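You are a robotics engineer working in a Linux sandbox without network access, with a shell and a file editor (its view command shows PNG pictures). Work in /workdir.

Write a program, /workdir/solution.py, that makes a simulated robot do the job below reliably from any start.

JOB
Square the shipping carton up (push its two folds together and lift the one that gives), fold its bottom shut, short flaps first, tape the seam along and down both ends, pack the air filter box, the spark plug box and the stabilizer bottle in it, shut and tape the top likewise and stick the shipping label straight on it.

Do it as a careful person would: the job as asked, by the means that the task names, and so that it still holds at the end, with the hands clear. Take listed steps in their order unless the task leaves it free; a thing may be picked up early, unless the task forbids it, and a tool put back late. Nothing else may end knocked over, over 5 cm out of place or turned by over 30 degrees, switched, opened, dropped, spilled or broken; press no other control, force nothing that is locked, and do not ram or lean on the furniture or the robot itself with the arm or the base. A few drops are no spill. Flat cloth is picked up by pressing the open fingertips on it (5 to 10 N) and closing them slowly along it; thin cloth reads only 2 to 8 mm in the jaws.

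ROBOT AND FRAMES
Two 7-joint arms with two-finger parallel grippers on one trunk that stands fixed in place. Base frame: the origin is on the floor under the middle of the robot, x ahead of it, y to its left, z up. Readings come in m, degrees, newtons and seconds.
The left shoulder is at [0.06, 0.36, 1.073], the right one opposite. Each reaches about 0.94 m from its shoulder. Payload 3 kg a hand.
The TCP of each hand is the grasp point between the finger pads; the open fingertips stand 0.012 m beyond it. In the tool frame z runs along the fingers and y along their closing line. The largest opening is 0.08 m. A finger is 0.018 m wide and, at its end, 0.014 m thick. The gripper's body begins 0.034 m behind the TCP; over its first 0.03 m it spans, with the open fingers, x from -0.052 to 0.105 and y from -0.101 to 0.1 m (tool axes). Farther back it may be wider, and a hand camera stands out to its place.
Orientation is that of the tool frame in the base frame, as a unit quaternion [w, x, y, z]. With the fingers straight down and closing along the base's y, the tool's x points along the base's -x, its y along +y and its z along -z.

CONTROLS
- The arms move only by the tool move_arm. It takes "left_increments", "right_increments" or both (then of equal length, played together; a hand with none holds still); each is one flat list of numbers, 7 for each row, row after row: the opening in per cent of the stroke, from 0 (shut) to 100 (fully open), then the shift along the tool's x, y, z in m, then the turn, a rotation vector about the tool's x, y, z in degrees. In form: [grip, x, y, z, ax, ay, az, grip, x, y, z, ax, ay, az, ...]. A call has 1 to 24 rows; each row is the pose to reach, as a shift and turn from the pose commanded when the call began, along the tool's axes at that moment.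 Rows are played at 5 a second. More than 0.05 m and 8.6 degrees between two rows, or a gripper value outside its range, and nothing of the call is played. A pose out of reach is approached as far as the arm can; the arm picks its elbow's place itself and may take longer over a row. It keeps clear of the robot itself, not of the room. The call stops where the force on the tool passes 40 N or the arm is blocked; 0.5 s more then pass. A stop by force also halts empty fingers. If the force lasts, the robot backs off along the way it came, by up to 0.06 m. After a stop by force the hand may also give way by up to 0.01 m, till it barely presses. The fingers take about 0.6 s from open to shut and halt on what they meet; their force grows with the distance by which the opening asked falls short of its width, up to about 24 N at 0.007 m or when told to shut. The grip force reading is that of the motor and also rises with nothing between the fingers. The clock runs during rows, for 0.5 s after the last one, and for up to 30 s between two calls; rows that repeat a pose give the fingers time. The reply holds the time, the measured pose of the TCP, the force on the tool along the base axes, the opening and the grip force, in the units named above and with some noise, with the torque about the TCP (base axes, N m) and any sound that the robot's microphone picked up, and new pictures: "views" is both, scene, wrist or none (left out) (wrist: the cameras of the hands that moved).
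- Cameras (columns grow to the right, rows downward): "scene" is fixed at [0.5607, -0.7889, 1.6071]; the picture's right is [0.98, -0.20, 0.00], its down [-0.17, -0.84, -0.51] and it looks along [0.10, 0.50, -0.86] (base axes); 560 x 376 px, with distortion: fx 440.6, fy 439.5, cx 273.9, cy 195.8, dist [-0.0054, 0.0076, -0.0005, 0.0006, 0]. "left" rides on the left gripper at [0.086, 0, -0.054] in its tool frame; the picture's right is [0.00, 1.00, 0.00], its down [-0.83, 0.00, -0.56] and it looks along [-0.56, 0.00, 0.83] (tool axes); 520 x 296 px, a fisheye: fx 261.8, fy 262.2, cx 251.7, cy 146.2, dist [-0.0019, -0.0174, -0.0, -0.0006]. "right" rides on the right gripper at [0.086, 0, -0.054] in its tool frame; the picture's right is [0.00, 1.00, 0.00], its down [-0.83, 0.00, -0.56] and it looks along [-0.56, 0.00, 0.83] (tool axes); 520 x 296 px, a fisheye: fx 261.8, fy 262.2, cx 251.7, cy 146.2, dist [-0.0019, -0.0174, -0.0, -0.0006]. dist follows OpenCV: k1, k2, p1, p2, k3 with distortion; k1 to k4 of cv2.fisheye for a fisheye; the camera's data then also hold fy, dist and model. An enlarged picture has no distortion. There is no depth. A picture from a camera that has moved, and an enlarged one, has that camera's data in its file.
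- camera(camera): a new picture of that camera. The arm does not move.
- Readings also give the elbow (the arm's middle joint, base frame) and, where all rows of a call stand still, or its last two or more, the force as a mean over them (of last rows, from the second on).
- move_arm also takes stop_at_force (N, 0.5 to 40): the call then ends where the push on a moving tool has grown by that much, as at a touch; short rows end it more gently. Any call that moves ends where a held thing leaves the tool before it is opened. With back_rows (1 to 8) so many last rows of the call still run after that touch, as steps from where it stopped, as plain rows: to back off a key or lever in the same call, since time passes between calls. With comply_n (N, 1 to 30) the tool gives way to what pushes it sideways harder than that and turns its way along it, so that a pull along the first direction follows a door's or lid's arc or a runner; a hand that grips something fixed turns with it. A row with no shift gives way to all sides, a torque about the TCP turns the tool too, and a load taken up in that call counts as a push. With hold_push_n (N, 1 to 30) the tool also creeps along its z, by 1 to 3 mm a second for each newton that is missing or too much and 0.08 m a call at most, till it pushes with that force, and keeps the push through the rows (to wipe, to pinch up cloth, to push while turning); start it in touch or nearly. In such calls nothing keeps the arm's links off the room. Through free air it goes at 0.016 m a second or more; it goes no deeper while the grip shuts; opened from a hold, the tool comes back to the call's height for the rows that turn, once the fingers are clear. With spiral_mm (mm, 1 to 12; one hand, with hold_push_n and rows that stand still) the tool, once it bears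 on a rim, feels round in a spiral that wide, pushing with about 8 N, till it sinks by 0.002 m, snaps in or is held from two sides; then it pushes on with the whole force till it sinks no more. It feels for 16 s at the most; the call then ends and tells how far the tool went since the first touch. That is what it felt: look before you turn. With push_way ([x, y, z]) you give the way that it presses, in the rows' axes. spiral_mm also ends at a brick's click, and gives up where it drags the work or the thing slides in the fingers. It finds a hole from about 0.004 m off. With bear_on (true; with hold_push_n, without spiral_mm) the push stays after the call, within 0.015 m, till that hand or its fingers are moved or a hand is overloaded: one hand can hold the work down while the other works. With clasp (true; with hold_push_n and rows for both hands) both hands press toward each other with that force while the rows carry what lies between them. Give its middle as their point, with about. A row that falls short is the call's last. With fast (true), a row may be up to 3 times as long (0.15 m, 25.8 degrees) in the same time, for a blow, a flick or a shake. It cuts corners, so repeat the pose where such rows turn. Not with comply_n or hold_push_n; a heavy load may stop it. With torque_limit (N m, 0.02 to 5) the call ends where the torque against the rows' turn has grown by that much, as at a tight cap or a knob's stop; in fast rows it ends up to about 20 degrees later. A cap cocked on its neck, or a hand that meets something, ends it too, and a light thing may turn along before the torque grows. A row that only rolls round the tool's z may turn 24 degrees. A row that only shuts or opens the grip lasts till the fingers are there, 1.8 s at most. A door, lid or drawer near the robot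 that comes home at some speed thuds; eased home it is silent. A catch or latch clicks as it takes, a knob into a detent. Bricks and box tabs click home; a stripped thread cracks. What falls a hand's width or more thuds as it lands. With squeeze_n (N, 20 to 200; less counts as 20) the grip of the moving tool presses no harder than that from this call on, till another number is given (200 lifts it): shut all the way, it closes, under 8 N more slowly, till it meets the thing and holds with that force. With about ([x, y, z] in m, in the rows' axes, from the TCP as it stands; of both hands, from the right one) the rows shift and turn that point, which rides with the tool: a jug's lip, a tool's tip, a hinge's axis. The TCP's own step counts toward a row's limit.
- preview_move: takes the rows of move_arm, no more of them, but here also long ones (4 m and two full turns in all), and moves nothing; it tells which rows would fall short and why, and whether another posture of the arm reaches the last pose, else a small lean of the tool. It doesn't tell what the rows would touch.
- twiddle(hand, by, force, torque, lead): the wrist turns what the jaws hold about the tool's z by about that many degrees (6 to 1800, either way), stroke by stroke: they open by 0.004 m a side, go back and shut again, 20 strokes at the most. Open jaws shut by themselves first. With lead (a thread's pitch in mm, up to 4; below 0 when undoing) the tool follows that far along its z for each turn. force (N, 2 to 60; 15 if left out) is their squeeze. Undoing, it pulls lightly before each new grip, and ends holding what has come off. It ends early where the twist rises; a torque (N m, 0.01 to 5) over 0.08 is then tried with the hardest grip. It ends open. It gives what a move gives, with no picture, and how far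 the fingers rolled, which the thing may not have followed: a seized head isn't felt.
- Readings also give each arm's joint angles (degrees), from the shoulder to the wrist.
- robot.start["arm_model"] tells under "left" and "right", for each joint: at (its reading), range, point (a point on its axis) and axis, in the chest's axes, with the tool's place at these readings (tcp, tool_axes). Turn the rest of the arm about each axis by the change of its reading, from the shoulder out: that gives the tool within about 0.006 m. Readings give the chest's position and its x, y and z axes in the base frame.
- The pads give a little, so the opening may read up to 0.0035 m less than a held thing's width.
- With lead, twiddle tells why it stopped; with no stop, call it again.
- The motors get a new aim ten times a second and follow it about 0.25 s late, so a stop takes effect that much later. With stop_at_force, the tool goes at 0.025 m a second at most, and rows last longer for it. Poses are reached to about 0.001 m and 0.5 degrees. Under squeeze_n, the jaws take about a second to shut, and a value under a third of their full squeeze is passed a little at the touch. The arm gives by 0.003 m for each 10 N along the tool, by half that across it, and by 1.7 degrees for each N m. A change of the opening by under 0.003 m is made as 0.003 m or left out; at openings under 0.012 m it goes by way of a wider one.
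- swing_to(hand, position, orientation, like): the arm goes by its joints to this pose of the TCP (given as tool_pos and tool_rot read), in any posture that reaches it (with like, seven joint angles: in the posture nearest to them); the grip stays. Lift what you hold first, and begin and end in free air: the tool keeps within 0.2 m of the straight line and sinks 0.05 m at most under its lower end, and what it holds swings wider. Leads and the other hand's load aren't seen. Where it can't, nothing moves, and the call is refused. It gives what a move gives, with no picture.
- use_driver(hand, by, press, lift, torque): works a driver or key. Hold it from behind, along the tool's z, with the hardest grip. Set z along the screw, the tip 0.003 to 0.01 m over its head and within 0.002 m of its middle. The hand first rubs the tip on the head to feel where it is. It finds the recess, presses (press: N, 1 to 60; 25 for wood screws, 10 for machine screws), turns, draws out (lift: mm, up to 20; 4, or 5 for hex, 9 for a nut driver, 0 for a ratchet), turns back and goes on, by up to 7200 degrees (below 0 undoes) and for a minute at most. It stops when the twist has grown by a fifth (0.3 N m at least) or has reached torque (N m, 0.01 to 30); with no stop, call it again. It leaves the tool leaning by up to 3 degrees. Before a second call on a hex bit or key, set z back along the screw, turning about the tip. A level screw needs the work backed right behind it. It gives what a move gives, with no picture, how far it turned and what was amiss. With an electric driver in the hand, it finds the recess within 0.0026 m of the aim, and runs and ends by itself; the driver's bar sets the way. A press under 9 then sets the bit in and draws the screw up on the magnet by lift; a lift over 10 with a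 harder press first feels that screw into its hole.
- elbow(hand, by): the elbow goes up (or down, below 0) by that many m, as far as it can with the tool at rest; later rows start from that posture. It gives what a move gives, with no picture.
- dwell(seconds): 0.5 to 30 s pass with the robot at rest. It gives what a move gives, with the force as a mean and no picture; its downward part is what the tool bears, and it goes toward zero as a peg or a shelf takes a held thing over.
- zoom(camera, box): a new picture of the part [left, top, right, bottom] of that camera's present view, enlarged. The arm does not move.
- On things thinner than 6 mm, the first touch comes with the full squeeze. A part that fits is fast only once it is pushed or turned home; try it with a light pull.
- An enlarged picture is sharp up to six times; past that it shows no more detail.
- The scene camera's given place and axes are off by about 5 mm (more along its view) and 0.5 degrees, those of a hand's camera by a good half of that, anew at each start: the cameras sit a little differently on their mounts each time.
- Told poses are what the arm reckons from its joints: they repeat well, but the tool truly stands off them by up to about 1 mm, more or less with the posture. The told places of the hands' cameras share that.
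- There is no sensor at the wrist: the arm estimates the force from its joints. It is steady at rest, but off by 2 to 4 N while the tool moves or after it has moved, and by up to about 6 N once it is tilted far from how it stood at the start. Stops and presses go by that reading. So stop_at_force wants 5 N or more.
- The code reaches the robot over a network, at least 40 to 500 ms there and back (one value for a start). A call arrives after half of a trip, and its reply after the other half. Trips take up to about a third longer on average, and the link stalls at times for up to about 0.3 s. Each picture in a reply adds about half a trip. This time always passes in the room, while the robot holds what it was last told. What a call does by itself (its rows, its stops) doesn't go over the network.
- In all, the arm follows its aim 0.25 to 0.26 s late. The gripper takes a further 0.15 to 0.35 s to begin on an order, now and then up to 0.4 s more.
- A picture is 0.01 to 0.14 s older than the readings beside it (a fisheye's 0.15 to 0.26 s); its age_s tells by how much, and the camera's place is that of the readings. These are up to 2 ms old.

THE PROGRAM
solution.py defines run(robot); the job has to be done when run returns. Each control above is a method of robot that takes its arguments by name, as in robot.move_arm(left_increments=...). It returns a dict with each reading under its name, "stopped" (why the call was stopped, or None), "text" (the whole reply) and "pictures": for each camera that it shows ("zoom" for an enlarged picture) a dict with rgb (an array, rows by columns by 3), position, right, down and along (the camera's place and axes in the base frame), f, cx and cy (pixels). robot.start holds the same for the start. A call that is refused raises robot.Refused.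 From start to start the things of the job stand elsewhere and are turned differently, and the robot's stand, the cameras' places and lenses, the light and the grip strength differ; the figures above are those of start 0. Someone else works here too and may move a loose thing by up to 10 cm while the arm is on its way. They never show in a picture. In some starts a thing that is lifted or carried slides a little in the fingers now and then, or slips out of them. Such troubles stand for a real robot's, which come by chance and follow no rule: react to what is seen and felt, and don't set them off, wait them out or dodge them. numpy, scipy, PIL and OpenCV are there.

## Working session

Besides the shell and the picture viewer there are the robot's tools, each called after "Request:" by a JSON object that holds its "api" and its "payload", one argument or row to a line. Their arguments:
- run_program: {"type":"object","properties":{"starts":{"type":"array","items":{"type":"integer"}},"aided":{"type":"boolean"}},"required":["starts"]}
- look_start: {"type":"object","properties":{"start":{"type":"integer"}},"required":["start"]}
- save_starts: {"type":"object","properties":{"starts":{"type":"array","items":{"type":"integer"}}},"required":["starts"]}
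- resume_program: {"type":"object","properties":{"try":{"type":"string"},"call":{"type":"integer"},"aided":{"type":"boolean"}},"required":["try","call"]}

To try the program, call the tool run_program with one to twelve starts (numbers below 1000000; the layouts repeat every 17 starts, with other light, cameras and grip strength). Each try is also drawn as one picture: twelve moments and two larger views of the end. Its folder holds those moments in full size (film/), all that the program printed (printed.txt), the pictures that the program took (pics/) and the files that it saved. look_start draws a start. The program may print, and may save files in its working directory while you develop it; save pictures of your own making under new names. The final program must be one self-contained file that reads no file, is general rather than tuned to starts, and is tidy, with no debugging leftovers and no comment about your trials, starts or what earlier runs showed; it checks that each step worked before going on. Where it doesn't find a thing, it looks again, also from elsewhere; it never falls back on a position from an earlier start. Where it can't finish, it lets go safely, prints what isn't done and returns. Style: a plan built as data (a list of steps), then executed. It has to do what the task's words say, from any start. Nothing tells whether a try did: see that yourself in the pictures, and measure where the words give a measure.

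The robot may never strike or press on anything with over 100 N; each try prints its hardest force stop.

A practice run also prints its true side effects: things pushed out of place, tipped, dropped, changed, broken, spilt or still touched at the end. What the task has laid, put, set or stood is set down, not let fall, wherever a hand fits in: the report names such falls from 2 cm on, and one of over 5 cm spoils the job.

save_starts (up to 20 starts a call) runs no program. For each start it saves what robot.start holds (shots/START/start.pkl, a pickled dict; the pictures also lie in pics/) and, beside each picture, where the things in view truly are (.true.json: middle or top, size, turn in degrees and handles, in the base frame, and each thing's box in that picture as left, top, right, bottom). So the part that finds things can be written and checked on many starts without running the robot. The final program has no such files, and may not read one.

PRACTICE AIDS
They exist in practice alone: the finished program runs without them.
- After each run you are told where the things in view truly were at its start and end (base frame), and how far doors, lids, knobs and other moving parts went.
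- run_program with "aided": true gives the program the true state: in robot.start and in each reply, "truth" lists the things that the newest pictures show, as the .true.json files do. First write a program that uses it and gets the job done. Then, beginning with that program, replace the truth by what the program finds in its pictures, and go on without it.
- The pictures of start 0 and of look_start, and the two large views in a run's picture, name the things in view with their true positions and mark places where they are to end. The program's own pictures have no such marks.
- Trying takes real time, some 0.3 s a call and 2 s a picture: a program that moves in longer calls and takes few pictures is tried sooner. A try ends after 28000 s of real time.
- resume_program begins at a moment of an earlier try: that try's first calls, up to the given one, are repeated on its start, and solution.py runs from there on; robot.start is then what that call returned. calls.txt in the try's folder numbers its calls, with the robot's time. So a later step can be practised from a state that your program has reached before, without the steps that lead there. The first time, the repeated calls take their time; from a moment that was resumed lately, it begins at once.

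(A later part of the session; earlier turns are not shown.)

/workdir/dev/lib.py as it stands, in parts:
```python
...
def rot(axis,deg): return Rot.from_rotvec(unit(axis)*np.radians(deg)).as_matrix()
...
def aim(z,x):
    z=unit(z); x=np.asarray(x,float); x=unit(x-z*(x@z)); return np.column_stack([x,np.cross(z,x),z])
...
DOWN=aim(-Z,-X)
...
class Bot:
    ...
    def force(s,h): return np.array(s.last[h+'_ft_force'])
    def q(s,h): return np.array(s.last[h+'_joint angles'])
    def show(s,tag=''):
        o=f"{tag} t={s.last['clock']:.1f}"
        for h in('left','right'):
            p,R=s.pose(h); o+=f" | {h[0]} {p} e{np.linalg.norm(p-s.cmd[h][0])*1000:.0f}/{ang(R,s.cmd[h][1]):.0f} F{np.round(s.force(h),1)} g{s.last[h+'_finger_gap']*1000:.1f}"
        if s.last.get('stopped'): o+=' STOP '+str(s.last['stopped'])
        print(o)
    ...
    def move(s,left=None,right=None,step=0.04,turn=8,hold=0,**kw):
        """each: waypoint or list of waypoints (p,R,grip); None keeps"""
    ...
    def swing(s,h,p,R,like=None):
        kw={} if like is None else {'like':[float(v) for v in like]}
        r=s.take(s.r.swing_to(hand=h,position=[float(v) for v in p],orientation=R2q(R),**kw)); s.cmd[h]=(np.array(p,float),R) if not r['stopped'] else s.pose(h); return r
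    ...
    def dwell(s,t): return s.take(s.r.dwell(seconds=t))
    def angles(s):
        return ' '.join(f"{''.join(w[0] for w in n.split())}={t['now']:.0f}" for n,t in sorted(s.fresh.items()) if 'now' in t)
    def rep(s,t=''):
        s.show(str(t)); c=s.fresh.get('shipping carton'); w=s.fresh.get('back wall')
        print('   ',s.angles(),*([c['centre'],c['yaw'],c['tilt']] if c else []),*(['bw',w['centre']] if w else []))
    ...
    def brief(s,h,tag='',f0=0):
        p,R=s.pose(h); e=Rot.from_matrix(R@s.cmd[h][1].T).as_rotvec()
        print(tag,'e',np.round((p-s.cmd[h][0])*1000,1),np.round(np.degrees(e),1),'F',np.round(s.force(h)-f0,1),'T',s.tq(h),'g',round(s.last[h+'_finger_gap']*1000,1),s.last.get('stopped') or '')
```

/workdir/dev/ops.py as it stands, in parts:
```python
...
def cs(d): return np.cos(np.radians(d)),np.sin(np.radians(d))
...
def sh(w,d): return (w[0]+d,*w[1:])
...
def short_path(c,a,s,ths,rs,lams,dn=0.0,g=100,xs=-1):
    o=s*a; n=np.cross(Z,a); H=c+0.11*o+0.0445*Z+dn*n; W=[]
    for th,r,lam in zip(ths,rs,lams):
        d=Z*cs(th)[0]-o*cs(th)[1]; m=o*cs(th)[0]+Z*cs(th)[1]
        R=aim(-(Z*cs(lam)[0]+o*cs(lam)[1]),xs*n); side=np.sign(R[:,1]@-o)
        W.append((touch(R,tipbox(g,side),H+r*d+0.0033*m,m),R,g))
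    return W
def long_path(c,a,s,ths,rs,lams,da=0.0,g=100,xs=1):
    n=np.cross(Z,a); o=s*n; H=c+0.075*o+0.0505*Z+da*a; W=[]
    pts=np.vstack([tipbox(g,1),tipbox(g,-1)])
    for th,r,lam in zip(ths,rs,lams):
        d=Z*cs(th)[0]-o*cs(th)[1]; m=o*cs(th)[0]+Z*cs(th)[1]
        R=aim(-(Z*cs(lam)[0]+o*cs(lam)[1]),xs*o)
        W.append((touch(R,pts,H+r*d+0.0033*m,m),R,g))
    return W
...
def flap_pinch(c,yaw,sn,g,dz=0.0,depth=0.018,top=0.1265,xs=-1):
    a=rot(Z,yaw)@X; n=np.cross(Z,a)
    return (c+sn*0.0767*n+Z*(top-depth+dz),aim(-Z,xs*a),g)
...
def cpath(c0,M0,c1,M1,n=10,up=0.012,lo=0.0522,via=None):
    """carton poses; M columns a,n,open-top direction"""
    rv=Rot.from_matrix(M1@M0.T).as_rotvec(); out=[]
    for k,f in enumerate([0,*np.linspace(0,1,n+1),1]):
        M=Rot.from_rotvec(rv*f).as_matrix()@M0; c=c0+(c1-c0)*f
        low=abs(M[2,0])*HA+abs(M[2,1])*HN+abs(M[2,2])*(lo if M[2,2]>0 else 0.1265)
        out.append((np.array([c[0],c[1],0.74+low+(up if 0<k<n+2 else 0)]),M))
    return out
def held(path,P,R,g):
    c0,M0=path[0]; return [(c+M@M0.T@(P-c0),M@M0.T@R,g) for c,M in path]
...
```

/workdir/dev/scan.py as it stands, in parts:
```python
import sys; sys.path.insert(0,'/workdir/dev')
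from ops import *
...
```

Request:
{"api": "resume_program", "payload": {
  "try": "044_start14",
  "call": 131,
  "aided": true
}}

```text
start 14: the program ran to its end; ended at 314 s after 15 calls; force stops 0; side effects: none; picture: runs/045_start14/film.png
truly, at the start (base frame, m): shipping carton middle [0.665, -0.193, 0.742], turned -93.0 degrees; air filter box middle [0.626, 0.103, 0.756], turned 55.0 degrees; shipping carton inside top [0.62, -0.191, 0.818], turned -93.0 degrees; spark plug box middle [0.751, 0.049, 0.753], turned 20.0 degrees; stabilizer bottle middle [0.834, 0.151, 0.779], turned 73.0 degrees; shipping label middle [0.865, 0.033, 0.815], turned -108.0 degrees; shipping carton back bottom flap middle [0.568, -0.338, 0.751], turned to 0.0 degrees (shut 90.0, open 0.0); shipping carton front bottom flap middle [0.576, -0.189, 0.742], turned to 0.0 degrees (shut 90.0, open 0.0); shipping carton left bottom flap middle [0.581, -0.154, 0.748], turned to 0.0 degrees (shut 90.0, open 0.0); shipping carton back wall middle [0.657, -0.343, 0.751], turned to 178.0 degrees (shut 90.0, open 0.0); shipping carton right bottom flap middle [0.571, -0.374, 0.744], turned to -0.0 degrees (shut 90.0, open 0.0); shipping carton left wall middle [0.666, -0.158, 0.748], turned to 2.0 degrees (shut 90.0, open 0.0); shipping carton right wall middle [0.655, -0.378, 0.744], turned to 2.0 degrees (shut 90.0, open 0.0); shipping carton back top flap middle [0.746, -0.347, 0.751], turned to 0.0 degrees (shut 90.0, open 0.0); shipping carton front top flap middle [0.753, -0.198, 0.742], turned to 0.0 degrees (shut 90.0, open 0.0); shipping carton left top flap middle [0.751, -0.162, 0.748], turned to 0.0 degrees (shut 90.0, open 0.0)
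truly, at the end (base frame, m): shipping carton middle [0.648, -0.331, 0.853], turned 84.0 degrees; air filter box middle [0.626, 0.103, 0.756], turned 55.0 degrees; spark plug box middle [0.751, 0.049, 0.753], turned 20.0 degrees; stabilizer bottle middle [0.834, 0.151, 0.779], turned 73.0 degrees; shipping label middle [0.865, 0.033, 0.815], turned -108.0 degrees; shipping carton back top flap middle [0.577, -0.168, 0.854], turned to -0.6 degrees (shut 90.0, open 0.0); shipping carton left top flap middle [0.572, -0.245, 0.965], turned to 0.0 degrees (shut 90.0, open 0.0); shipping carton back wall middle [0.665, -0.178, 0.854], turned to 90.1 degrees (shut 90.0, open 0.0); shipping carton left wall middle [0.656, -0.254, 0.965], turned to 89.9 degrees (shut 90.0, open 0.0); shipping carton front top flap middle [0.56, -0.321, 0.853], turned to 0.8 degrees (shut 90.0, open 0.0); shipping carton back bottom flap middle [0.711, -0.221, 0.854], turned to 90.3 degrees (shut 90.0, open 0.0); shipping carton right top flap middle [0.572, -0.245, 0.743], turned to 1.3 degrees (shut 90.0, open 0.0); shipping carton right bottom flap middle [0.703, -0.259, 0.78], turned to 90.0 degrees (shut 90.0, open 0.0); shipping carton right wall middle [0.657, -0.254, 0.742], turned to 89.9 degrees (shut 90.0, open 0.0); label feeder middle [0.889, 0.025, 0.777], turned -108.0 degrees
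truly, parts that move: shipping carton back bottom flap turns from 90 (shut) to 0 (open) degrees: 0 at the start, 0 to 90.3 on the way, 90.3 at the end; shipping carton front bottom flap turns from 90 (shut) to 0 (open) degrees: 0 at the start, 0 to 90.3 on the way, 90.2 at the end; shipping carton left bottom flap turns from 90 (shut) to 0 (open) degrees: 0 at the start, 0 to 90 on the way, 90 at the end; shipping carton back wall turns from 90 (shut) to 0 (open) degrees: 178 at the start, 90.1 to 178 on the way, 90.1 at the end; shipping carton right bottom flap turns from 90 (shut) to 0 (open) degrees: -0 at the start, -0 to 90 on the way, 90 at the end; shipping carton left wall turns from 90 (shut) to 0 (open) degrees: 2 at the start, 2 to 89.9 on the way, 89.9 at the end; shipping carton right wall turns from 90 (shut) to 0 (open) degrees: 2 at the start, 2 to 89.9 on the way, 89.9 at the end; shipping carton back top flap turns from 90 (shut) to 0 (open) degrees: 0 at the start, -0.6 to 0.8 on the way, -0.6 at the end
F[ 0.4 -8.4  6.5] g40.4
    bbf=90 btf=0 bw=90 fbf=90 ftf=1 lbf=90 ltf=0 lw=90 rtf=-0 [0.671, -0.327, 0.854] 151.0 90 bw [0.672, -0.173, 0.854]
[ -3.3  73.1  53.5  72.9  46.9  44.9 109.7] [ -6.   50.6 -15.2  85.2  73.1 109.2  88.7]
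free t=294.8 | l [ 0.6774 -0.0832  0.9554] e1/0 F[0.2 0.9 2. ] g39.8 | r [ 0.6772 -0.488   1.0044] e1/0 F[1.2 0.5 1.4] g40.0
    bbf=90 btf=0 bw=90 fbf=90 ftf=1 lbf=90 ltf=0 lw=90 [0.671, -0.327, 0.853] 90.0 90 bw [0.671, -0.173, 0.854]
 e [-4.3 13.4  5.6] [ 0.1  0.1 -4.9] F [ 2.6  2.  -1.6] T [-0.33 -0.17 -0.24] g 47.7 
[ 94.2  59.8 -48.9  74.9 162.8 -32.9  81.4]
pinch t=308.7 | l [ 0.5525 -0.163   0.9186] e12/5 F[ 1.2  2.1 -0.3] g3.3 | r [ 0.4998 -0.55    1.1002] e0/0 F[ 0.   1.  -0.5] g80.0
    bbf=90 btf=-0 bw=90 fbf=90 ftf=1 lbf=90 ltf=0 lw=90 rbf=90 rtf=0 rw=90 [0.661, -0.326, 0.854] 80.0 90 bw [0.672, -0.172, 0.854]
  resync left [-0.0009  0.0236 -0.0305] 28.8 clock: 309.7
1 t=309.7 | l [ 0.5522 -0.1625  0.9304] e0/0 F[ 2.8  0.7 -0.7] g3.3 | r [ 0.4998 -0.55    1.1002] e0/0 F[-0.1  0.8 -0.5] g80.0
    bbf=90 btf=-0 bw=90 fbf=90 ftf=1 lbf=90 ltf=0 lw=90 rbf=90 rtf=0 rw=90 [0.661, -0.325, 0.866] 15.0 90 bw [0.672, -0.172, 0.866]
  resync left [-0.0062  0.0349 -0.0474] 61.9 clock: 310.7
5 t=310.7 | l [ 0.5519 -0.162   0.9309] e0/0 F[ 1.3  1.8 -0.9] g3.3 | r [ 0.4998 -0.5501  1.1002] e0/0 F[-0.2  0.  -0.2] g80.0
    bbf=90 btf=-0 bw=90 fbf=90 ftf=1 lbf=90 ltf=0 lw=90 rbf=90 rtf=0 rw=90 [0.661, -0.325, 0.868] -119.0 91 bw [0.671, -0.171, 0.865]
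  resync left [-0.0204  0.0362 -0.024 ] 94.1 clock: 311.6
9 t=311.6 | l [ 0.5509 -0.161   0.9322] e0/0 F[ 1.5  3.5 -0.2] g3.3 | r [ 0.4998 -0.55    1.1003] e0/0 F[-0.1 -0.1 -0.2] g80.0
    bbf=90 btf=-0 bw=90 fbf=90 ftf=1 lbf=90 ltf=0 lw=90 rbf=90 rtf=0 rw=90 [0.66, -0.324, 0.871] -126.0 93 bw [0.669, -0.171, 0.864]
  resync left [-0.0154  0.0244 -0.0096] 66.2 clock: 312.4
13 t=312.4 | l [ 0.5518 -0.1596  0.9312] e0/0 F[ 0.6  2.1 -1.5] g3.3 | r [ 0.4998 -0.5501  1.1002] e0/0 F[-0.2  0.3 -0.5] g80.0
    bbf=90 btf=-0 bw=90 fbf=90 ftf=1 lbf=90 ltf=0 lw=90 rbf=90 rtf=0 rw=90 [0.663, -0.322, 0.873] -124.0 94 bw [0.669, -0.169, 0.861]
  resync left [-0.0312 -0.0027 -0.0236] 116.3 clock: 313.6
free t=313.6 | l [ 0.5521 -0.1586  0.9312] e0/0 F[1.4 1.7 0.2] g40.4 | r [ 0.4998 -0.55    1.1002] e0/0 F[ 0.   0.2 -0.5] g80.0
    bbf=90 btf=-1 bw=90 fbf=90 ftf=1 lbf=90 ltf=0 lw=90 rbf=90 rtf=1 rw=90 [0.648, -0.331, 0.853] 84.0 90 bw [0.665, -0.178, 0.854]
[ 84.3  60.8 -42.8  67.3 164.3 -32.7  81.5]
```

```bash
cd /workdir
grep -n "29[0-9]\.\|30[0-2]\." runs/045_start14/calls.txt | tr '\n' ';'; head -c 1500 runs/045_start14/printed.txt; cat > solution.py <<'E'
import sys,time; sys.path.insert(0,'/workdir/dev')
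from ops import *
def run(robot):
    b=Bot(robot); b.grip={'left':50,'right':100}
    M0=np.column_stack([X,-Y,-Z]); M1=rot(Y,90)@M0; c1=np.array([0.671,-0.25,0.853])
    p=35; z=X*cs(p)[0]-Z*cs(p)[1]; Rp=aim(z,Z); P=c1+[-0.1265+0.013,0.0767,0.06]
    M2=rot(Z,90)@rot(Y,90)@M1; pb=cpath(c1,M1,np.array([0.66,-0.25,0.79]),M2,n=14); W=held(pb,P,Rp,0)
    b.move(left=(b.cmd['left'][0]+[-0.05,0.1,0.1],None,60))
    b.swing('left',P+[-0.07,0.08,0.10],Rp,like=[50,38,0,100,-80,40,-60]); b.show('swing'); print(b.q('left'))
    b.move(left=(P-0.05*z,Rp,60),hold=2,views='wrist'); b.brief('left'); print(b.q('left'))
    b.move(left=(P,Rp,60),step=0.02,hold=1); b.move(left=(P,Rp,0),hold=4,views='both'); b.rep('pinch')
    for k in(1,5,9,13):
        b.move(left=W[k:k+4],step=0.02,turn=5,hold=1,views='both'); b.rep(k)
    b.move(left=[(W[-1][0],W[-1][1],50)]*3+[(W[-1][0]-0.06*W[-1][1][:,2],W[-1][1],50)],hold=2,views='both'); b.rep('free'); print(b.q('left'))
E
```

```text
136:136 292.0 s move_arm;137:137 294.8 s move_arm;138:138 299.2 s move_arm;pre t=280.6 | l [ 0.6508 -0.1425  0.8741] e0/0 F[1.4 2.5 0.4] g39.8 | r [ 0.6504 -0.3588  0.8732] e2/0 F[ 0.5 -0.3  2.6] g40.0
[-18.8  91.7  77.1  95.3  29.5   5.2  15.9] [ -6.9  41.5 -14.2 106.3  82.   94.1  -9.6]
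clasp t=282.3 | l [ 0.6524 -0.1584  0.8739] e5/0 F[ 0.5 11.6  0.4] g39.8 | r [ 0.6508 -0.3434  0.8735] e6/1 F[ 2.1 -9.   2.1] g40.0
    bbf=90 btf=0 bw=90 fbf=90 ftf=1 lbf=90 ltf=0 lw=90 rbf=90 [0.703, -0.328, 0.867] 0.0 90 bw [0.704, -0.174, 0.866]
lift t=283.8 | l [ 0.6529 -0.1584  0.8853] e5/0 F[ 1.8 12.3 -0.4] g39.8 | r [ 0.6509 -0.3434  0.8858] e6/1 F[ 1.  -9.8  2.1] g40.0
    bbf=90 btf=0 bw=90 fbf=90 ftf=1 lbf=90 ltf=0 lw=90 rbf=90 rw=90 [0.702, -0.328, 0.879] -1.0 91 bw [0.704, -0.175, 0.878]
half t=287.3 | l [ 0.6572 -0.1582  0.9628] e5/0 F[ 3.1 11.7  0.1] g39.8 | r [ 0.6552 -0.3433  0.9629] e6/1 F[ 2.  -8.6  1.5] g40.0
    bbf=90 btf=0 bw=90 fbf=90 ftf=1 lbf=90 ltf=0 lw=90 [0.687, -0.327, 0.921] 0.0 90 bw [0.687, -0.174, 0.921]
down t=292.0 | l [ 0.6794 -0.1577  0.9055] e5/0 F[ 0.3 10.9  3.2] g39.8 | r [ 0.6774 -0.3428  0.9056] e6/0 F[ 0.4 -8.4  6.5] g40.4
    bbf=90 btf=0 bw=90 fbf=90 ftf=1 lbf=90 ltf=0 lw=90 rtf=-0 [0.671, -0.327, 0.854] 151.0 90 bw [0.672, -0.173, 0.854]
[ -3.3  73.1  53.5  72.9  46.9  44.9 109.7] [ -6.   50.6 -15.2  85.2  73.1 109.2  88.7]
free t=294.8 | l [ 0.6774 -0.0832  0.9554] e1/0 F[0.2 0.9 2. ] g39.8 | r [ 0.6772 -0.488   1.0044] e1/0 F[1.2 0.5 1.4] g40.0
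    bbf=90 btf=0 bw=90 fbf=90 ftf=1 lbf=90 ltf=0 lw=90 [0.671, -0.327, 0.
```

Request:
{"api": "resume_program", "payload": {
  "try": "045_start14",
  "call": 138,
  "aided": true
}}

```text
start 14: the program ran to its end; ended at 324 s after 10 calls; force stops 0; side effects: none; picture: runs/046_start14/film.png
truly, at the start (base frame, m): shipping carton middle [0.665, -0.193, 0.742], turned -93.0 degrees; air filter box middle [0.626, 0.103, 0.756], turned 55.0 degrees; shipping carton inside top [0.62, -0.191, 0.818], turned -93.0 degrees; spark plug box middle [0.751, 0.049, 0.753], turned 20.0 degrees; stabilizer bottle middle [0.834, 0.151, 0.779], turned 73.0 degrees; shipping label middle [0.865, 0.033, 0.815], turned -108.0 degrees; shipping carton back bottom flap middle [0.568, -0.338, 0.751], turned to 0.0 degrees (shut 90.0, open 0.0); shipping carton front bottom flap middle [0.576, -0.189, 0.742], turned to 0.0 degrees (shut 90.0, open 0.0); shipping carton left bottom flap middle [0.581, -0.154, 0.748], turned to 0.0 degrees (shut 90.0, open 0.0); shipping carton back wall middle [0.657, -0.343, 0.751], turned to 178.0 degrees (shut 90.0, open 0.0); shipping carton right bottom flap middle [0.571, -0.374, 0.744], turned to -0.0 degrees (shut 90.0, open 0.0); shipping carton left wall middle [0.666, -0.158, 0.748], turned to 2.0 degrees (shut 90.0, open 0.0); shipping carton right wall middle [0.655, -0.378, 0.744], turned to 2.0 degrees (shut 90.0, open 0.0); shipping carton back top flap middle [0.746, -0.347, 0.751], turned to 0.0 degrees (shut 90.0, open 0.0); shipping carton front top flap middle [0.753, -0.198, 0.742], turned to 0.0 degrees (shut 90.0, open 0.0); shipping carton left top flap middle [0.751, -0.162, 0.748],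 turned to 0.0 degrees (shut 90.0, open 0.0)
truly, at the end (base frame, m): shipping carton middle [0.737, -0.249, 0.792], turned -90.0 degrees; air filter box middle [0.626, 0.103, 0.756], turned 55.0 degrees; stabilizer bottle middle [0.834, 0.151, 0.779], turned 73.0 degrees; shipping label middle [0.865, 0.033, 0.815], turned -108.0 degrees; shipping carton left top flap middle [0.66, -0.137, 0.877], turned to 0.0 degrees (shut 90.0, open 0.0); shipping carton back top flap middle [0.583, -0.249, 0.881], turned to 0.0 degrees (shut 90.0, open 0.0); shipping carton left wall middle [0.66, -0.137, 0.792], turned to 89.9 degrees (shut 90.0, open 0.0); shipping carton back wall middle [0.583, -0.249, 0.792], turned to 90.1 degrees (shut 90.0, open 0.0); shipping carton front top flap middle [0.736, -0.249, 0.881], turned to 0.8 degrees (shut 90.0, open 0.0); shipping carton left bottom flap middle [0.66, -0.175, 0.746], turned to 90.0 degrees (shut 90.0, open 0.0); shipping carton right top flap middle [0.66, -0.36, 0.877], turned to 0.0 degrees (shut 90.0, open 0.0); shipping carton back bottom flap middle [0.621, -0.249, 0.742], turned to 90.3 degrees (shut 90.0, open 0.0); shipping carton front bottom flap middle [0.699, -0.249, 0.742], turned to 90.2 degrees (shut 90.0, open 0.0); shipping carton right wall middle [0.66, -0.361, 0.792], turned to 89.9 degrees (shut 90.0, open 0.0); shipping carton right bottom flap middle [0.66, -0.322, 0.746], turned to 90.0 degrees (shut 90.0, open 0.0); label feeder middle [0.889, 0.025, 0.777], turned -108.0 degrees
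truly, parts that move: shipping carton back bottom flap turns from 90 (shut) to 0 (open) degrees: 0 at the start, 0 to 90.3 on the way, 90.3 at the end; shipping carton front bottom flap turns from 90 (shut) to 0 (open) degrees: 0 at the start, 0 to 90.3 on the way, 90.2 at the end; shipping carton left bottom flap turns from 90 (shut) to 0 (open) degrees: 0 at the start, 0 to 90 on the way, 90 at the end; shipping carton back wall turns from 90 (shut) to 0 (open) degrees: 178 at the start, 90.1 to 178 on the way, 90.1 at the end; shipping carton right bottom flap turns from 90 (shut) to 0 (open) degrees: -0 at the start, -0 to 90 on the way, 90 at the end; shipping carton left wall turns from 90 (shut) to 0 (open) degrees: 2 at the start, 2 to 89.9 on the way, 89.9 at the end; shipping carton right wall turns from 90 (shut) to 0 (open) degrees: 2 at the start, 2 to 89.9 on the way, 89.9 at the end; shipping carton back top flap turns from 90 (shut) to 0 (open) degrees: 0 at the start, -2.1 to 0.8 on the way, 0 at the end
swing t=307.0 | l [ 0.4876 -0.0929  1.0134] e1/0 F[1.2 1.5 0.1] g47.7 | r [ 0.5    -0.5496  1.1004] e0/0 F[1.4 0.9 0.5] g80.0
[ 30.6  10.5  23.7 123.8 -86.   44.8 -61.2]
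 e [-0.1  0.2 -0.2] [ 0. -0.  0.] F [ 1.5  2.1 -0.8] T [-0.07 -0.12 -0.06] g 47.7 
[ 36.2  30.8  22.9 106.1 -91.4  51.4 -58.7]
pinch t=312.1 | l [ 0.5579 -0.1728  0.9129] e1/0 F[2.4 2.  0. ] g3.4 | r [ 0.4999 -0.5495  1.1005] e0/0 F[1.2 0.4 0.7] g80.0
    bbf=90 btf=0 bw=90 fbf=90 ftf=1 lbf=90 ltf=0 lw=90 rbf=90 rtf=0 rw=90 [0.67, -0.327, 0.853] 90.0 90 bw [0.671, -0.173, 0.854]
1 t=314.3 | l [ 0.5541 -0.1862  0.9604] e1/0 F[ 1.6  0.9 -1.9] g3.4 | r [ 0.5    -0.5495  1.1005] e0/0 F[1.  0.4 0.9] g80.0
    bbf=90 btf=0 bw=90 fbf=90 ftf=1 lbf=90 ltf=0 lw=90 rbf=90 rtf=0 rw=90 [0.69, -0.322, 0.906] -128.0 102 bw [0.647, -0.178, 0.873]
5 t=316.9 | l [ 0.5585 -0.1968  0.978 ] e0/0 F[ 0.2  0.7 -1.5] g3.4 | r [ 0.4999 -0.5497  1.1004] e0/0 F[ 1.2 -0.2  0.8] g80.0
    bbf=90 btf=-2 bw=90 fbf=90 ftf=1 lbf=90 ltf=0 lw=90 rbf=90 rtf=0 rw=90 [0.718, -0.298, 0.911] -117.0 108 bw [0.613, -0.197, 0.863]
9 t=319.3 | l [ 0.5714 -0.1967  0.9558] e1/0 F[-0.2  1.8 -1.2] g3.4 | r [ 0.4998 -0.5496  1.1004] e0/0 F[1.1 0.1 1. ] g80.0
    bbf=90 btf=-2 bw=90 fbf=90 ftf=1 lbf=90 ltf=0 lw=90 rbf=90 rtf=0 rw=90 [0.733, -0.268, 0.86] -103.0 100 bw [0.588, -0.226, 0.833]
13 t=321.5 | l [ 0.5829 -0.1901  0.9054] e1/0 F[1.6 2.3 1.2] g3.4 | r [ 0.4997 -0.5497  1.1004] e1/0 F[1.2 0.1 0.5] g80.0
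    bbf=90 btf=0 bw=90 fbf=90 ftf=1 lbf=90 ltf=0 lw=90 rbf=90 rtf=0 rw=90 [0.736, -0.249, 0.792] -90.0 90 bw [0.583, -0.249, 0.793]
free t=324.0 | l [ 0.5832 -0.1555  0.9544] e1/0 F[ 3.   2.3 -0.4] g40.4 | r [ 0.4998 -0.5495  1.1004] e0/0 F[ 1.2 -0.2  0.5] g80.0
    bbf=90 btf=0 bw=90 fbf=90 ftf=1 lbf=90 ltf=0 lw=90 rbf=90 rtf=0 rw=90 [0.737, -0.249, 0.792] -90.0 90 bw [0.583, -0.249, 0.792]
[ -4.   46.4  52.9 100.7 -13.8  26.5 -47.1]
```

```bash
cd /workdir
tail -1 runs/046_start14/calls.txt; cat runs/029_start14/solution.py | head -14; cat > solution.py <<'E'
import sys,time; sys.path.insert(0,'/workdir/dev')
from ops import *
def run(robot):
    b=Bot(robot); b.grip={'left':50,'right':100}
    c=np.array([0.660,-0.249,0.7922]); a=-Y
    def P(s,ths): return short_path(c,a,s,ths,np.interp(ths,[0,60,135],[.062,.05,.04]),np.interp(ths,[0,135],[45,25]),dn=-0.015)
    L,R=P(-1,[0])[0],P(1,[0])[0]
    b.move(left=[(b.cmd['left'][0]+[0,0.1,0.08],None,100),sh(L,0.06*Y+0.1*Z),sh(L,0.015*Y)],right=[(b.cmd['right'][0],),sh(R,-0.06*Y+0.1*Z),sh(R,-0.015*Y)],hold=1); b.rep('pre'); print(b.q('left'),b.q('right'))
    up=list(np.linspace(0,112,12))
    b.move(left=P(-1,up),right=P(1,up),step=0.01,hold=1,views='wrist'); b.rep('112')
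    for T in(0,0,0,15,30,60,120):
        for k in range(0,T,30): b.dwell(min(30,T))
        ths=[112,90,70,50]
        b.move(left=P(-1,ths),right=P(1,ths),step=0.02,hold=4,views='wrist'); print('T',T,b.angles())
        b.move(left=P(-1,ths[::-1]),right=P(1,ths[::-1]),step=0.02,hold=1,views='wrist'); print('   in',b.angles())
E
```

```text
148 324.0 s move_arm
import sys,time; sys.path.insert(0,'/workdir/dev')
from ops import *
def run(robot):
    b=Bot(robot); b.grip={'left':100,'right':100}
    a=rot(Z,-91.5)@X; n=np.cross(Z,a); c=np.array([0.656,-0.259,0.866])
    ths=np.array([-10,0,10,20,30,40,50,60,70,80,90,100,110,120,130,137,144])
    L,R=[short_path(c,a,s,ths,np.interp(ths,[0,60,135],[.062,.05,.04]),np.interp(ths,[0,135],[45,25]),-0.015) for s in(-1,1)]
    def both(f,**k): b.move(left=f(L,-1),right=f(R,1),**k)
    both(lambda W,s:W[4:14],step=0.01)
    for k in(14,15,16):
        both(lambda W,s:W[k],step=0.01,hold=2,views='wrist'); b.rep(ths[k])
    b.dwell(15)
    both(lambda W,s:[W[12],sh(W[10],0.04*Z+s*0.03*a),sh(W[0],0.03*Z)],step=0.02,hold=2,views='wrist'); b.rep('free')
    ths=np.arange(0,76,5)
```

Request:
{"api": "resume_program", "payload": {
  "try": "046_start14",
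  "call": 148,
  "aided": true
}}

```text
start 14: the program ran to its end; ended at 589 s after 24 calls; force stops 0; side effects: pk carton left top is still touched; pk carton right top is still touched; picture: runs/047_start14/film.png
truly, at the start (base frame, m): shipping carton middle [0.665, -0.193, 0.742], turned -93.0 degrees; air filter box middle [0.626, 0.103, 0.756], turned 55.0 degrees; shipping carton inside top [0.62, -0.191, 0.818], turned -93.0 degrees; spark plug box middle [0.751, 0.049, 0.753], turned 20.0 degrees; stabilizer bottle middle [0.834, 0.151, 0.779], turned 73.0 degrees; shipping label middle [0.865, 0.033, 0.815], turned -108.0 degrees; shipping carton back bottom flap middle [0.568, -0.338, 0.751], turned to 0.0 degrees (shut 90.0, open 0.0); shipping carton front bottom flap middle [0.576, -0.189, 0.742], turned to 0.0 degrees (shut 90.0, open 0.0); shipping carton left bottom flap middle [0.581, -0.154, 0.748], turned to 0.0 degrees (shut 90.0, open 0.0); shipping carton back wall middle [0.657, -0.343, 0.751], turned to 178.0 degrees (shut 90.0, open 0.0); shipping carton right bottom flap middle [0.571, -0.374, 0.744], turned to -0.0 degrees (shut 90.0, open 0.0); shipping carton left wall middle [0.666, -0.158, 0.748], turned to 2.0 degrees (shut 90.0, open 0.0); shipping carton right wall middle [0.655, -0.378, 0.744], turned to 2.0 degrees (shut 90.0, open 0.0); shipping carton back top flap middle [0.746, -0.347, 0.751], turned to 0.0 degrees (shut 90.0, open 0.0); shipping carton front top flap middle [0.753, -0.198, 0.742], turned to 0.0 degrees (shut 90.0, open 0.0); shipping carton left top flap middle [0.751, -0.162, 0.748], turned to 0.0 degrees (shut 90.0, open 0.0)
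truly, at the end (base frame, m): shipping carton middle [0.737, -0.251, 0.793], turned -90.0 degrees; air filter box middle [0.626, 0.103, 0.756], turned 55.0 degrees; spark plug box middle [0.751, 0.049, 0.753], turned 20.0 degrees; shipping label middle [0.865, 0.033, 0.815], turned -108.0 degrees; shipping carton right wall middle [0.66, -0.363, 0.792], turned to 89.8 degrees (shut 90.0, open 0.0); shipping carton left wall middle [0.66, -0.139, 0.792], turned to 89.8 degrees (shut 90.0, open 0.0); shipping carton right top flap middle [0.66, -0.327, 0.825], turned to 111.9 degrees (shut 90.0, open 0.0); shipping carton left top flap middle [0.66, -0.175, 0.826], turned to 111.0 degrees (shut 90.0, open 0.0); shipping carton back wall middle [0.583, -0.251, 0.792], turned to 90.2 degrees (shut 90.0, open 0.0); shipping carton back top flap middle [0.583, -0.251, 0.881], turned to -0.0 degrees (shut 90.0, open 0.0); shipping carton front top flap middle [0.737, -0.251, 0.881], turned to 0.8 degrees (shut 90.0, open 0.0); red tape gun middle [0.801, -0.509, 0.769], turned 1.0 degrees; label feeder middle [0.889, 0.025, 0.777], turned -108.0 degrees
truly, parts that move: shipping carton back bottom flap turns from 90 (shut) to 0 (open) degrees: 0 at the start, 0 to 90.3 on the way, 89.9 at the end; shipping carton front bottom flap turns from 90 (shut) to 0 (open) degrees: 0 at the start, 0 to 90.2 on the way, 90.2 at the end; shipping carton left bottom flap turns from 90 (shut) to 0 (open) degrees: 0 at the start, 0 to 90 on the way, 89.7 at the end; shipping carton back wall turns from 90 (shut) to 0 (open) degrees: 178 at the start, 90.1 to 178 on the way, 90.2 at the end; shipping carton right bottom flap turns from 90 (shut) to 0 (open) degrees: -0 at the start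, -0 to 90 on the way, 89.7 at the end; shipping carton left wall turns from 90 (shut) to 0 (open) degrees: 2 at the start, 2 to 89.9 on the way, 89.8 at the end; shipping carton right wall turns from 90 (shut) to 0 (open) degrees: 2 at the start, 2 to 89.9 on the way, 89.8 at the end; shipping carton back top flap turns from 90 (shut) to 0 (open) degrees: 0 at the start, -2.1 to 0.5 on the way, -0 at the end
pre t=328.9 | l [ 0.6448 -0.0745  0.8688] e1/0 F[0.4 2.3 1.2] g80.0 | r [ 0.6456 -0.4259  0.8692] e2/0 F[ 0.4 -1.   2.3] g80.0
    bbf=90 btf=-0 bw=90 fbf=90 ftf=1 lbf=90 ltf=0 lw=90 rbf=90 rtf=0 rw=90 [0.737, -0.249, 0.792] -90.0 90 bw [0.584, -0.249, 0.792]
[ -7.6  52.8  47.  100.7  18.5  20.6   3.1] [ -0.7  33.6 -19.2 106.2  56.2  72.9 -51.7]
112 t=332.3 | l [ 0.6448 -0.1409  0.8175] e3/0 F[ 1.  -0.8  2.4] g80.0 | r [ 0.6462 -0.359   0.8169] e2/0 F[0.4 3.4 3.8] g80.0
    btf=-0 bw=90 ftf=1 ltf=109 lw=90 rtf=110 rw=90 [0.738, -0.249, 0.792] -90.0 90 bw [0.584, -0.249, 0.792]
T 0 bbf=90 btf=-0 bw=90 ftf=1 lbf=90 ltf=56 lw=90 rbf=90 rtf=56 rw=90
   in btf=-0 bw=90 ftf=1 ltf=110 lw=90 rtf=112 rw=90
T 0 bbf=90 btf=-0 bw=90 ftf=1 lbf=90 ltf=59 lw=90 rbf=90 rtf=60 rw=90
   in btf=-0 bw=90 ftf=1 ltf=110 lw=90 rtf=111 rw=90
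T 0 bbf=90 btf=-0 bw=90 ftf=1 lbf=90 ltf=61 lw=90 rbf=90 rtf=62 rw=90
   in btf=-0 bw=90 ftf=1 ltf=111 lw=90 rtf=111 rw=90
T 15 bbf=90 btf=-0 bw=90 ftf=1 lbf=90 ltf=67 lw=90 rbf=90 rtf=66 rw=90
   in btf=-0 bw=90 ftf=1 ltf=111 lw=90 rtf=112 rw=90
T 30 bbf=90 btf=-0 bw=90 ftf=1 lbf=90 ltf=67 lw=90 rbf=90 rtf=67 rw=90
   in btf=-0 bw=90 ftf=1 ltf=111 lw=90 rtf=112 rw=90
T 60 bbf=90 btf=-0 bw=90 ftf=1 lbf=90 ltf=67 lw=90 rbf=90 rtf=67 rw=90
   in btf=-0 bw=90 ftf=1 ltf=112 lw=90 rtf=111 rw=90
T 120 bbf=90 btf=-0 bw=90 ftf=1 lbf=90 ltf=67 lw=90 rbf=90 rtf=67 rw=90
   in btf=-0 bw=90 ftf=1 ltf=111 lw=90 rtf=112 rw=90
```

```bash
cd /workdir
cat runs/028_start14/solution.py; tail -22 runs/028_start14/printed.txt | cut -c1-200; cat runs/047_start14/calls.txt | tail -25 | tr '\n' ';'
```

```text
import sys,time; sys.path.insert(0,'/workdir/dev')
from ops import *
def run(robot):
    b=Bot(robot); b.grip={'left':50,'right':50}
    a=rot(Z,-92)@X; n=np.cross(Z,a); c=np.array([0.656,-0.260,0.866])
    ths=np.array([-10,0,10,20,30,40,50,60,70,80,90,100,110,120,130])
    L,R=[short_path(c,a,s,ths,np.interp(ths,[0,60,135],[.062,.05,.04]),np.interp(ths,[0,135],[45,25]),-0.015) for s in(-1,1)]
    def both(f,**k): b.move(left=f(L,-1),right=f(R,1),**k)
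    both(lambda W,s:[sh(W[0],s*0.04*a+0.08*Z),W[0]],hold=1,views='wrist'); b.rep('pre')
    for k0,k in((1,4),(5,7),(8,10)):
        both(lambda W,s:W[k0:k+1],step=0.01,hold=2,views='wrist'); b.rep(ths[k])
    both(lambda W,s:[sh(W[10],0.04*Z+s*0.03*a),sh(W[0],0.03*Z)],step=0.02,hold=2,views='wrist'); b.rep('free')
    both(lambda W,s:W[3:11],step=0.01)
    for k in(12,13,14):
        both(lambda W,s:W[k],step=0.01,hold=2,views='wrist'); b.rep(ths[k])
    both(lambda W,s:[sh(W[10],0.04*Z+s*0.03*a),sh(W[0],0.03*Z)],step=0.02,hold=2,views='wrist'); b.rep('free')
    b.dwell(5); b.cam('right'); b.rep('later')
pre t=73.2 | l [ 0.6478 -0.0891  0.9414] e1/0 F[1.1 1.1 0.7] g80.0 | r [ 0.6353 -0.4303  0.9413] e0/0 F[0.6 0.5 1.1] g80.0
    bbf=0 fbf=0 ftf=0 lbf=0 ltf=0 lw=90 rbf=-0 rtf=-0 rw=90 [0.58, -0.258, 0.866] -92.0 90
30 t=75.2 | l [ 0.6472 -0.1253  0.9382] e4/1 F[0.9 3.4 5.2] g80.0 | r [ 0.6368 -0.3942  0.9379] e3/1 F[ 1.  -1.9  5.2] g80.0
    bbf=0 fbf=0 ftf=0 lbf=29 ltf=0 lw=90 rbf=28 rtf=-0 rw=90 [0.58, -0.257, 0.866] -92.0 90
60 t=76.8 | l [ 0.6464 -0.1477  0.9255] e3/1 F[0.9 5.4 3.4] g79.6 | r [ 0.6376 -0.3715  0.9251] e3/0 F[ 0.9 -2.7  3.7] g80.0
    bbf=0 bw=90 fbf=0 ftf=0 lbf=59 ltf=0 lw=90 rbf=59 rtf=-0 rw=90 [0.58, -0.257, 0.866] -92.0 90 bw [0.734, -0.263, 0.866]
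90 t=78.4 | l [ 0.6458 -0.1547  0.9059] e3/1 F[2.4 1.3 5.1] g80.0 | r [ 0.6383 -0.3641  0.9058] e3/0 F[-0.5  0.5  5.7] g80.0
    bbf=0 bw=90 fbf=0 ftf=0 lbf=88 ltf=0 lw=90 rbf=88 rtf=-0 rw=90 [0.58, -0.257, 0.866] -92.0 90 bw [0.734, -0.263, 0.866]
free t=80.7 | l [ 0.6475 -0.0885  0.972 ] e1/0 F[1.3 1.8 0.6] g80.0 | r [ 0.6356 -0.4307  0.9716] e1/0 F[1.3 0.9 1.1] g80.0
    bbf=0 fbf=0 ftf=1 lbf=44 ltf=0 lw=89 rbf=44 rtf=-0 rw=89 [0.58, -0.256, 0.866] -92.0 90
110 t=85.3 | l [ 0.6448 -0.1514  0.8924] e2/1 F[-0.6 -0.6  3.7] g80.0 | r [ 0.638  -0.3671  0.8914] e2/0 F[0.5 3.2 4. ] g80.0
    bbf=0 bw=91 fbf=0 ftf=1 lbf=107 ltf=0 lw=89 rbf=109 rtf=-0 rw=89 [0.579, -0.256, 0.866] -91.0 90 bw [0.733, -0.263, 0.866]
120 t=86.5 | l [ 0.6447 -0.148   0.8868] e2/1 F[ 0.2 -1.7  3.1] g80.0 | r [ 0.6378 -0.3701  0.8861] e3/0 F[0.6 4.6 3.7] g80.0
    bbf=0 btf=0 bw=91 fbf=0 ftf=1 lbf=116 ltf=0 lw=89 rbf=117 rtf=-0 rw=89 [0.579, -0.256, 0.866] -91.0 90 bw [0.733, -0.263, 0.866]
130 t=87.7 | l [ 0.645  -0.1432  0.8822] e2/0 F[-0.2 -0.8  3.3] g80.0 | r [ 0.637  -0.3748  0.8811] e3/0 F[1.1 4.2 2.9] g80.0
    bbf=0 btf=0 bw=91 fbf=0 ftf=1 lbf=126 ltf=0 lw=89 rbf=127 rtf=-0 rw=89 [0.579, -0.256, 0.866] -92.0 90 bw [0.733, -0.263, 0.866]
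free t=90.2 | l [ 0.6477 -0.0885  0.9719] e1/0 F[1.  1.7 1.5] g80.0 | r [ 0.6352 -0.43    0.9721] e1/0 F[0.5 1.  1. ] g80.0
    bbf=0 bw=92 fbf=0 ftf=1 lbf=66 ltf=0 lw=88 rbf=66 rtf=-0 rw=88 [0.579, -0.255, 0.866] -91.0 90 bw [0.733, -0.263, 0.866]
later t=95.8 | l [ 0.6478 -0.0885  0.9719] e1/0 F[1.1 1.7 1.5] g80.0 | r [ 0.6352 -0.43    0.9719] e1/0 F[0.5 0.8 1. ] g80.0
    bbf=0 bw=92 fbf=0 ftf=1 lbf=66 ltf=0 lw=88 rbf=66 rtf=-0 rw=88 [0.579, -0.255, 0.866] -91.0 90 bw [0.733, -0.263, 0.866]
148 324.3 s move_arm;149 328.9 s move_arm;150 332.3 s move_arm;151 334.5 s move_arm;152 336.1 s move_arm;153 338.4 s move_arm;154 340.0 s move_arm;155 342.2 s move_arm;156 343.9 s move_arm;157 359.5 s dwell;158 361.7 s move_arm;159 363.3 s move_arm;160 393.9 s dwell;161 396.1 s move_arm;162 397.7 s move_arm;163 428.4 s dwell;164 458.9 s dwell;165 461.1 s move_arm;166 462.7 s move_arm;167 493.3 s dwell;168 523.9 s dwell;169 554.5 s dwell;170 585.0 s dwell;171 587.2 s move_arm;172 588.8 s move_arm;
```

```bash
cd /workdir; cat > solution.py <<'E'
import sys,time; sys.path.insert(0,'/workdir/dev')
from ops import *
def run(robot):
    b=Bot(robot); b.grip={'left':100,'right':100}
    c0=np.array([0.660,-0.250,0.7922]); y0=-90; c1=np.array([0.68,-0.25,0.7922]); y1=0
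    p,R=b.cmd['left']
    b.move(left=[(p+0.1*Z+0.05*Y,R),(np.array([0.55,0.05,1.08]),DOWN)],right=[(b.cmd['right'][0]+0.12*Z,None),flap_pinch(c0,y0,-1,50,0.06)]); b.rep('above')
    b.move(right=[flap_pinch(c0,y0,-1,50)]*2+[flap_pinch(c0,y0,-1,0)]*5+[flap_pinch(c0,y0,-1,0,0.004)],step=0.02)
    b.move(right=[flap_pinch(c0+(c1-c0)*f,y0+(y1-y0)*f,-1,0,0.004) for f in np.linspace(0,1,11)]+[flap_pinch(c1,y1,-1,0)],turn=5,hold=1)
    b.move(right=[flap_pinch(c1,y1,-1,50)]*3+[flap_pinch(c1,y1,-1,50,0.06)],hold=1,views='both'); b.rep('free')
    a=X
    ths=[0,5,10,15,20,30,40,50,60,70,76]; rs=np.interp(ths,[0,76],[.06,.05]); lams=np.interp(ths,[0,76],[50,40])
    L=long_path(c1,a,1,ths,rs,lams); Rr=long_path(c1,a,-1,ths,rs,lams)
    b.move(left=[sh(L[0],0.04*Y+0.1*Z),sh(L[0],0.02*Y)],right=[sh(Rr[0],-0.04*Y+0.1*Z),sh(Rr[0],-0.02*Y)],hold=1,views='both'); b.rep('pre')
    for i in(1,2,3,4,5,6,8,10):
        b.move(left=L[i],right=Rr[i],step=0.005,hold=1,views='wrist'); b.rep(ths[i])
        if abs(b.force('left')[1])>25: break
    b.move(left=sh(L[-1],0.08*Y+0.08*Z),right=sh(Rr[-1],-0.08*Y+0.08*Z),step=0.02,hold=2,views='both'); b.rep('free')
E
```

```text
(no output)
```

Request:
{"api": "resume_program", "payload": {
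  "try": "047_start14",
  "call": 161,
  "aided": true
}}

```text
start 14: the program ran to its end; ended at 422 s after 10 calls; force stops 0; side effects: none; picture: runs/048_start14/film.png
truly, at the start (base frame, m): shipping carton middle [0.665, -0.193, 0.742], turned -93.0 degrees; air filter box middle [0.626, 0.103, 0.756], turned 55.0 degrees; shipping carton inside top [0.62, -0.191, 0.818], turned -93.0 degrees; spark plug box middle [0.751, 0.049, 0.753], turned 20.0 degrees; stabilizer bottle middle [0.834, 0.151, 0.779], turned 73.0 degrees; shipping label middle [0.865, 0.033, 0.815], turned -108.0 degrees; shipping carton back bottom flap middle [0.568, -0.338, 0.751], turned to 0.0 degrees (shut 90.0, open 0.0); shipping carton front bottom flap middle [0.576, -0.189, 0.742], turned to 0.0 degrees (shut 90.0, open 0.0); shipping carton left bottom flap middle [0.581, -0.154, 0.748], turned to 0.0 degrees (shut 90.0, open 0.0); shipping carton back wall middle [0.657, -0.343, 0.751], turned to 178.0 degrees (shut 90.0, open 0.0); shipping carton right bottom flap middle [0.571, -0.374, 0.744], turned to -0.0 degrees (shut 90.0, open 0.0); shipping carton left wall middle [0.666, -0.158, 0.748], turned to 2.0 degrees (shut 90.0, open 0.0); shipping carton right wall middle [0.655, -0.378, 0.744], turned to 2.0 degrees (shut 90.0, open 0.0); shipping carton back top flap middle [0.746, -0.347, 0.751], turned to 0.0 degrees (shut 90.0, open 0.0); shipping carton front top flap middle [0.753, -0.198, 0.742], turned to 0.0 degrees (shut 90.0, open 0.0); shipping carton left top flap middle [0.751, -0.162, 0.748], turned to 0.0 degrees (shut 90.0, open 0.0)
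truly, at the end (base frame, m): shipping carton middle [0.68, -0.173, 0.792], turned 0.0 degrees; air filter box middle [0.626, 0.103, 0.756], turned 55.0 degrees; spark plug box middle [0.751, 0.049, 0.753], turned 20.0 degrees; stabilizer bottle middle [0.834, 0.151, 0.779], turned 73.0 degrees; shipping label middle [0.865, 0.033, 0.815], turned -108.0 degrees; shipping carton back top flap middle [0.681, -0.326, 0.881], turned to 1.1 degrees (shut 90.0, open 0.0); shipping carton front top flap middle [0.68, -0.173, 0.881], turned to 1.1 degrees (shut 90.0, open 0.0); shipping carton back wall middle [0.681, -0.326, 0.792], turned to 90.1 degrees (shut 90.0, open 0.0); shipping carton left top flap middle [0.604, -0.25, 0.854], turned to 66.6 degrees (shut 90.0, open 0.0); shipping carton right top flap middle [0.757, -0.249, 0.854], turned to 66.6 degrees (shut 90.0, open 0.0); shipping carton front bottom flap middle [0.68, -0.211, 0.742], turned to 90.1 degrees (shut 90.0, open 0.0); shipping carton left wall middle [0.569, -0.25, 0.792], turned to 89.9 degrees (shut 90.0, open 0.0); red tape gun middle [0.801, -0.509, 0.769], turned 1.0 degrees; label feeder middle [0.889, 0.025, 0.777], turned -108.0 degrees; carton leaflet middle [1.103, -0.222, 0.873], turned -93.0 degrees
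truly, parts that move: shipping carton back bottom flap turns from 90 (shut) to 0 (open) degrees: 0 at the start, 0 to 90.3 on the way, 90.1 at the end; shipping carton front bottom flap turns from 90 (shut) to 0 (open) degrees: 0 at the start, 0 to 90.2 on the way, 90.1 at the end; shipping carton left bottom flap turns from 90 (shut) to 0 (open) degrees: 0 at the start, 0 to 90 on the way, 89.8 at the end; shipping carton back wall turns from 90 (shut) to 0 (open) degrees: 178 at the start, 90.1 to 178 on the way, 90.1 at the end; shipping carton right bottom flap turns from 90 (shut) to 0 (open) degrees: -0 at the start, -0 to 90 on the way, 89.8 at the end; shipping carton left wall turns from 90 (shut) to 0 (open) degrees: 2 at the start, 2 to 89.9 on the way, 89.9 at the end; shipping carton right wall turns from 90 (shut) to 0 (open) degrees: 2 at the start, 2 to 89.9 on the way, 89.9 at the end; shipping carton back top flap turns from 90 (shut) to 0 (open) degrees: 0 at the start, -1.3 to 6.9 on the way, 1.1 at the end
above t=399.7 | l [0.551  0.0503 1.0803] e1/0 F[ 1.2  0.3 -1. ] g80.0 | r [ 0.5834 -0.25    0.9606] e0/0 F[ 1.4 -0.1  0.5] g40.0
    bbf=90 btf=-0 bw=90 ftf=1 lbf=90 ltf=67 lw=90 rbf=90 rtf=67 rw=90 [0.737, -0.25, 0.792] -90.0 90 bw [0.584, -0.25, 0.792]
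free t=410.2 | l [0.5509 0.0502 1.0803] e1/0 F[-0.2 -0.3 -0.1] g80.0 | r [ 0.6804 -0.3262  0.9602] e1/0 F[ 1.1  0.7 -1.5] g40.4
    bbf=90 btf=-0 bw=90 ftf=1 lbf=90 ltf=67 lw=90 rbf=90 rtf=66 rw=90 [0.68, -0.172, 0.792] 0.0 90 bw [0.68, -0.326, 0.792]
pre t=414.2 | l [ 0.6799 -0.1361  0.903 ] e1/0 F[0.6 2.4 0.2] g80.0 | r [ 0.6804 -0.3634  0.9033] e1/0 F[ 0.7 -0.5  0.4] g80.0
    bbf=90 btf=-0 bw=90 fbf=90 ftf=1 ltf=67 lw=90 rbf=90 rtf=66 rw=90 [0.68, -0.172, 0.792] 0.0 90 bw [0.68, -0.326, 0.792]
5 t=416.4 | l [ 0.6806 -0.1605  0.9034] e1/0 F[0.5 3.5 0.8] g80.0 | r [ 0.6804 -0.339   0.9036] e1/0 F[ 1.6 -2.4  2.1] g80.0
    bbf=90 btf=4 bw=90 fbf=90 ftf=5 ltf=66 lw=90 rbf=90 rtf=66 rw=90 [0.68, -0.172, 0.792] 0.0 90 bw [0.68, -0.326, 0.792]
10 t=417.7 | l [ 0.6819 -0.1632  0.9026] e4/0 F[0.6 9.1 1.3] g80.0 | r [ 0.6807 -0.3374  0.9029] e4/0 F[ 1.2 -6.7  2.3] g80.0
    bbf=90 btf=6 bw=90 fbf=90 ftf=7 ltf=67 lw=90 rbf=90 rtf=66 rw=90 [0.68, -0.173, 0.792] 0.0 90 bw [0.68, -0.327, 0.792]
15 t=418.9 | l [ 0.684  -0.1642  0.9028] e9/0 F[ 1.  16.6  2. ] g80.0 | r [ 0.6807 -0.3376  0.9023] e9/0 F[  1.6 -13.7   2.9] g80.0
    bbf=90 btf=7 bw=90 fbf=90 ftf=7 ltf=67 lw=90 rbf=90 rtf=66 rw=90 [0.68, -0.174, 0.792] 0.0 90 bw [0.68, -0.327, 0.792]
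20 t=420.1 | l [ 0.6862 -0.1642  0.9014] e14/0 F[-0.2 25.5  3.3] g80.0 | r [ 0.6815 -0.3376  0.9016] e14/1 F[  1.5 -23.6   4.2] g80.0
    btf=7 bw=90 fbf=90 ftf=7 ltf=67 lw=90 rbf=90 rtf=67 rw=90 [0.68, -0.174, 0.792] 0.0 90 bw [0.68, -0.328, 0.792]
free t=421.9 | l [ 0.6799 -0.1415  0.9533] e0/0 F[0.8 1.5 0.5] g80.0 | r [ 0.6806 -0.3581  0.9526] e1/0 F[0.3 1.5 1.2] g80.0
    btf=1 bw=90 fbf=90 ftf=1 ltf=67 lw=90 rtf=67 [0.68, -0.173, 0.792] 0.0 90 bw [0.681, -0.326, 0.792]
```

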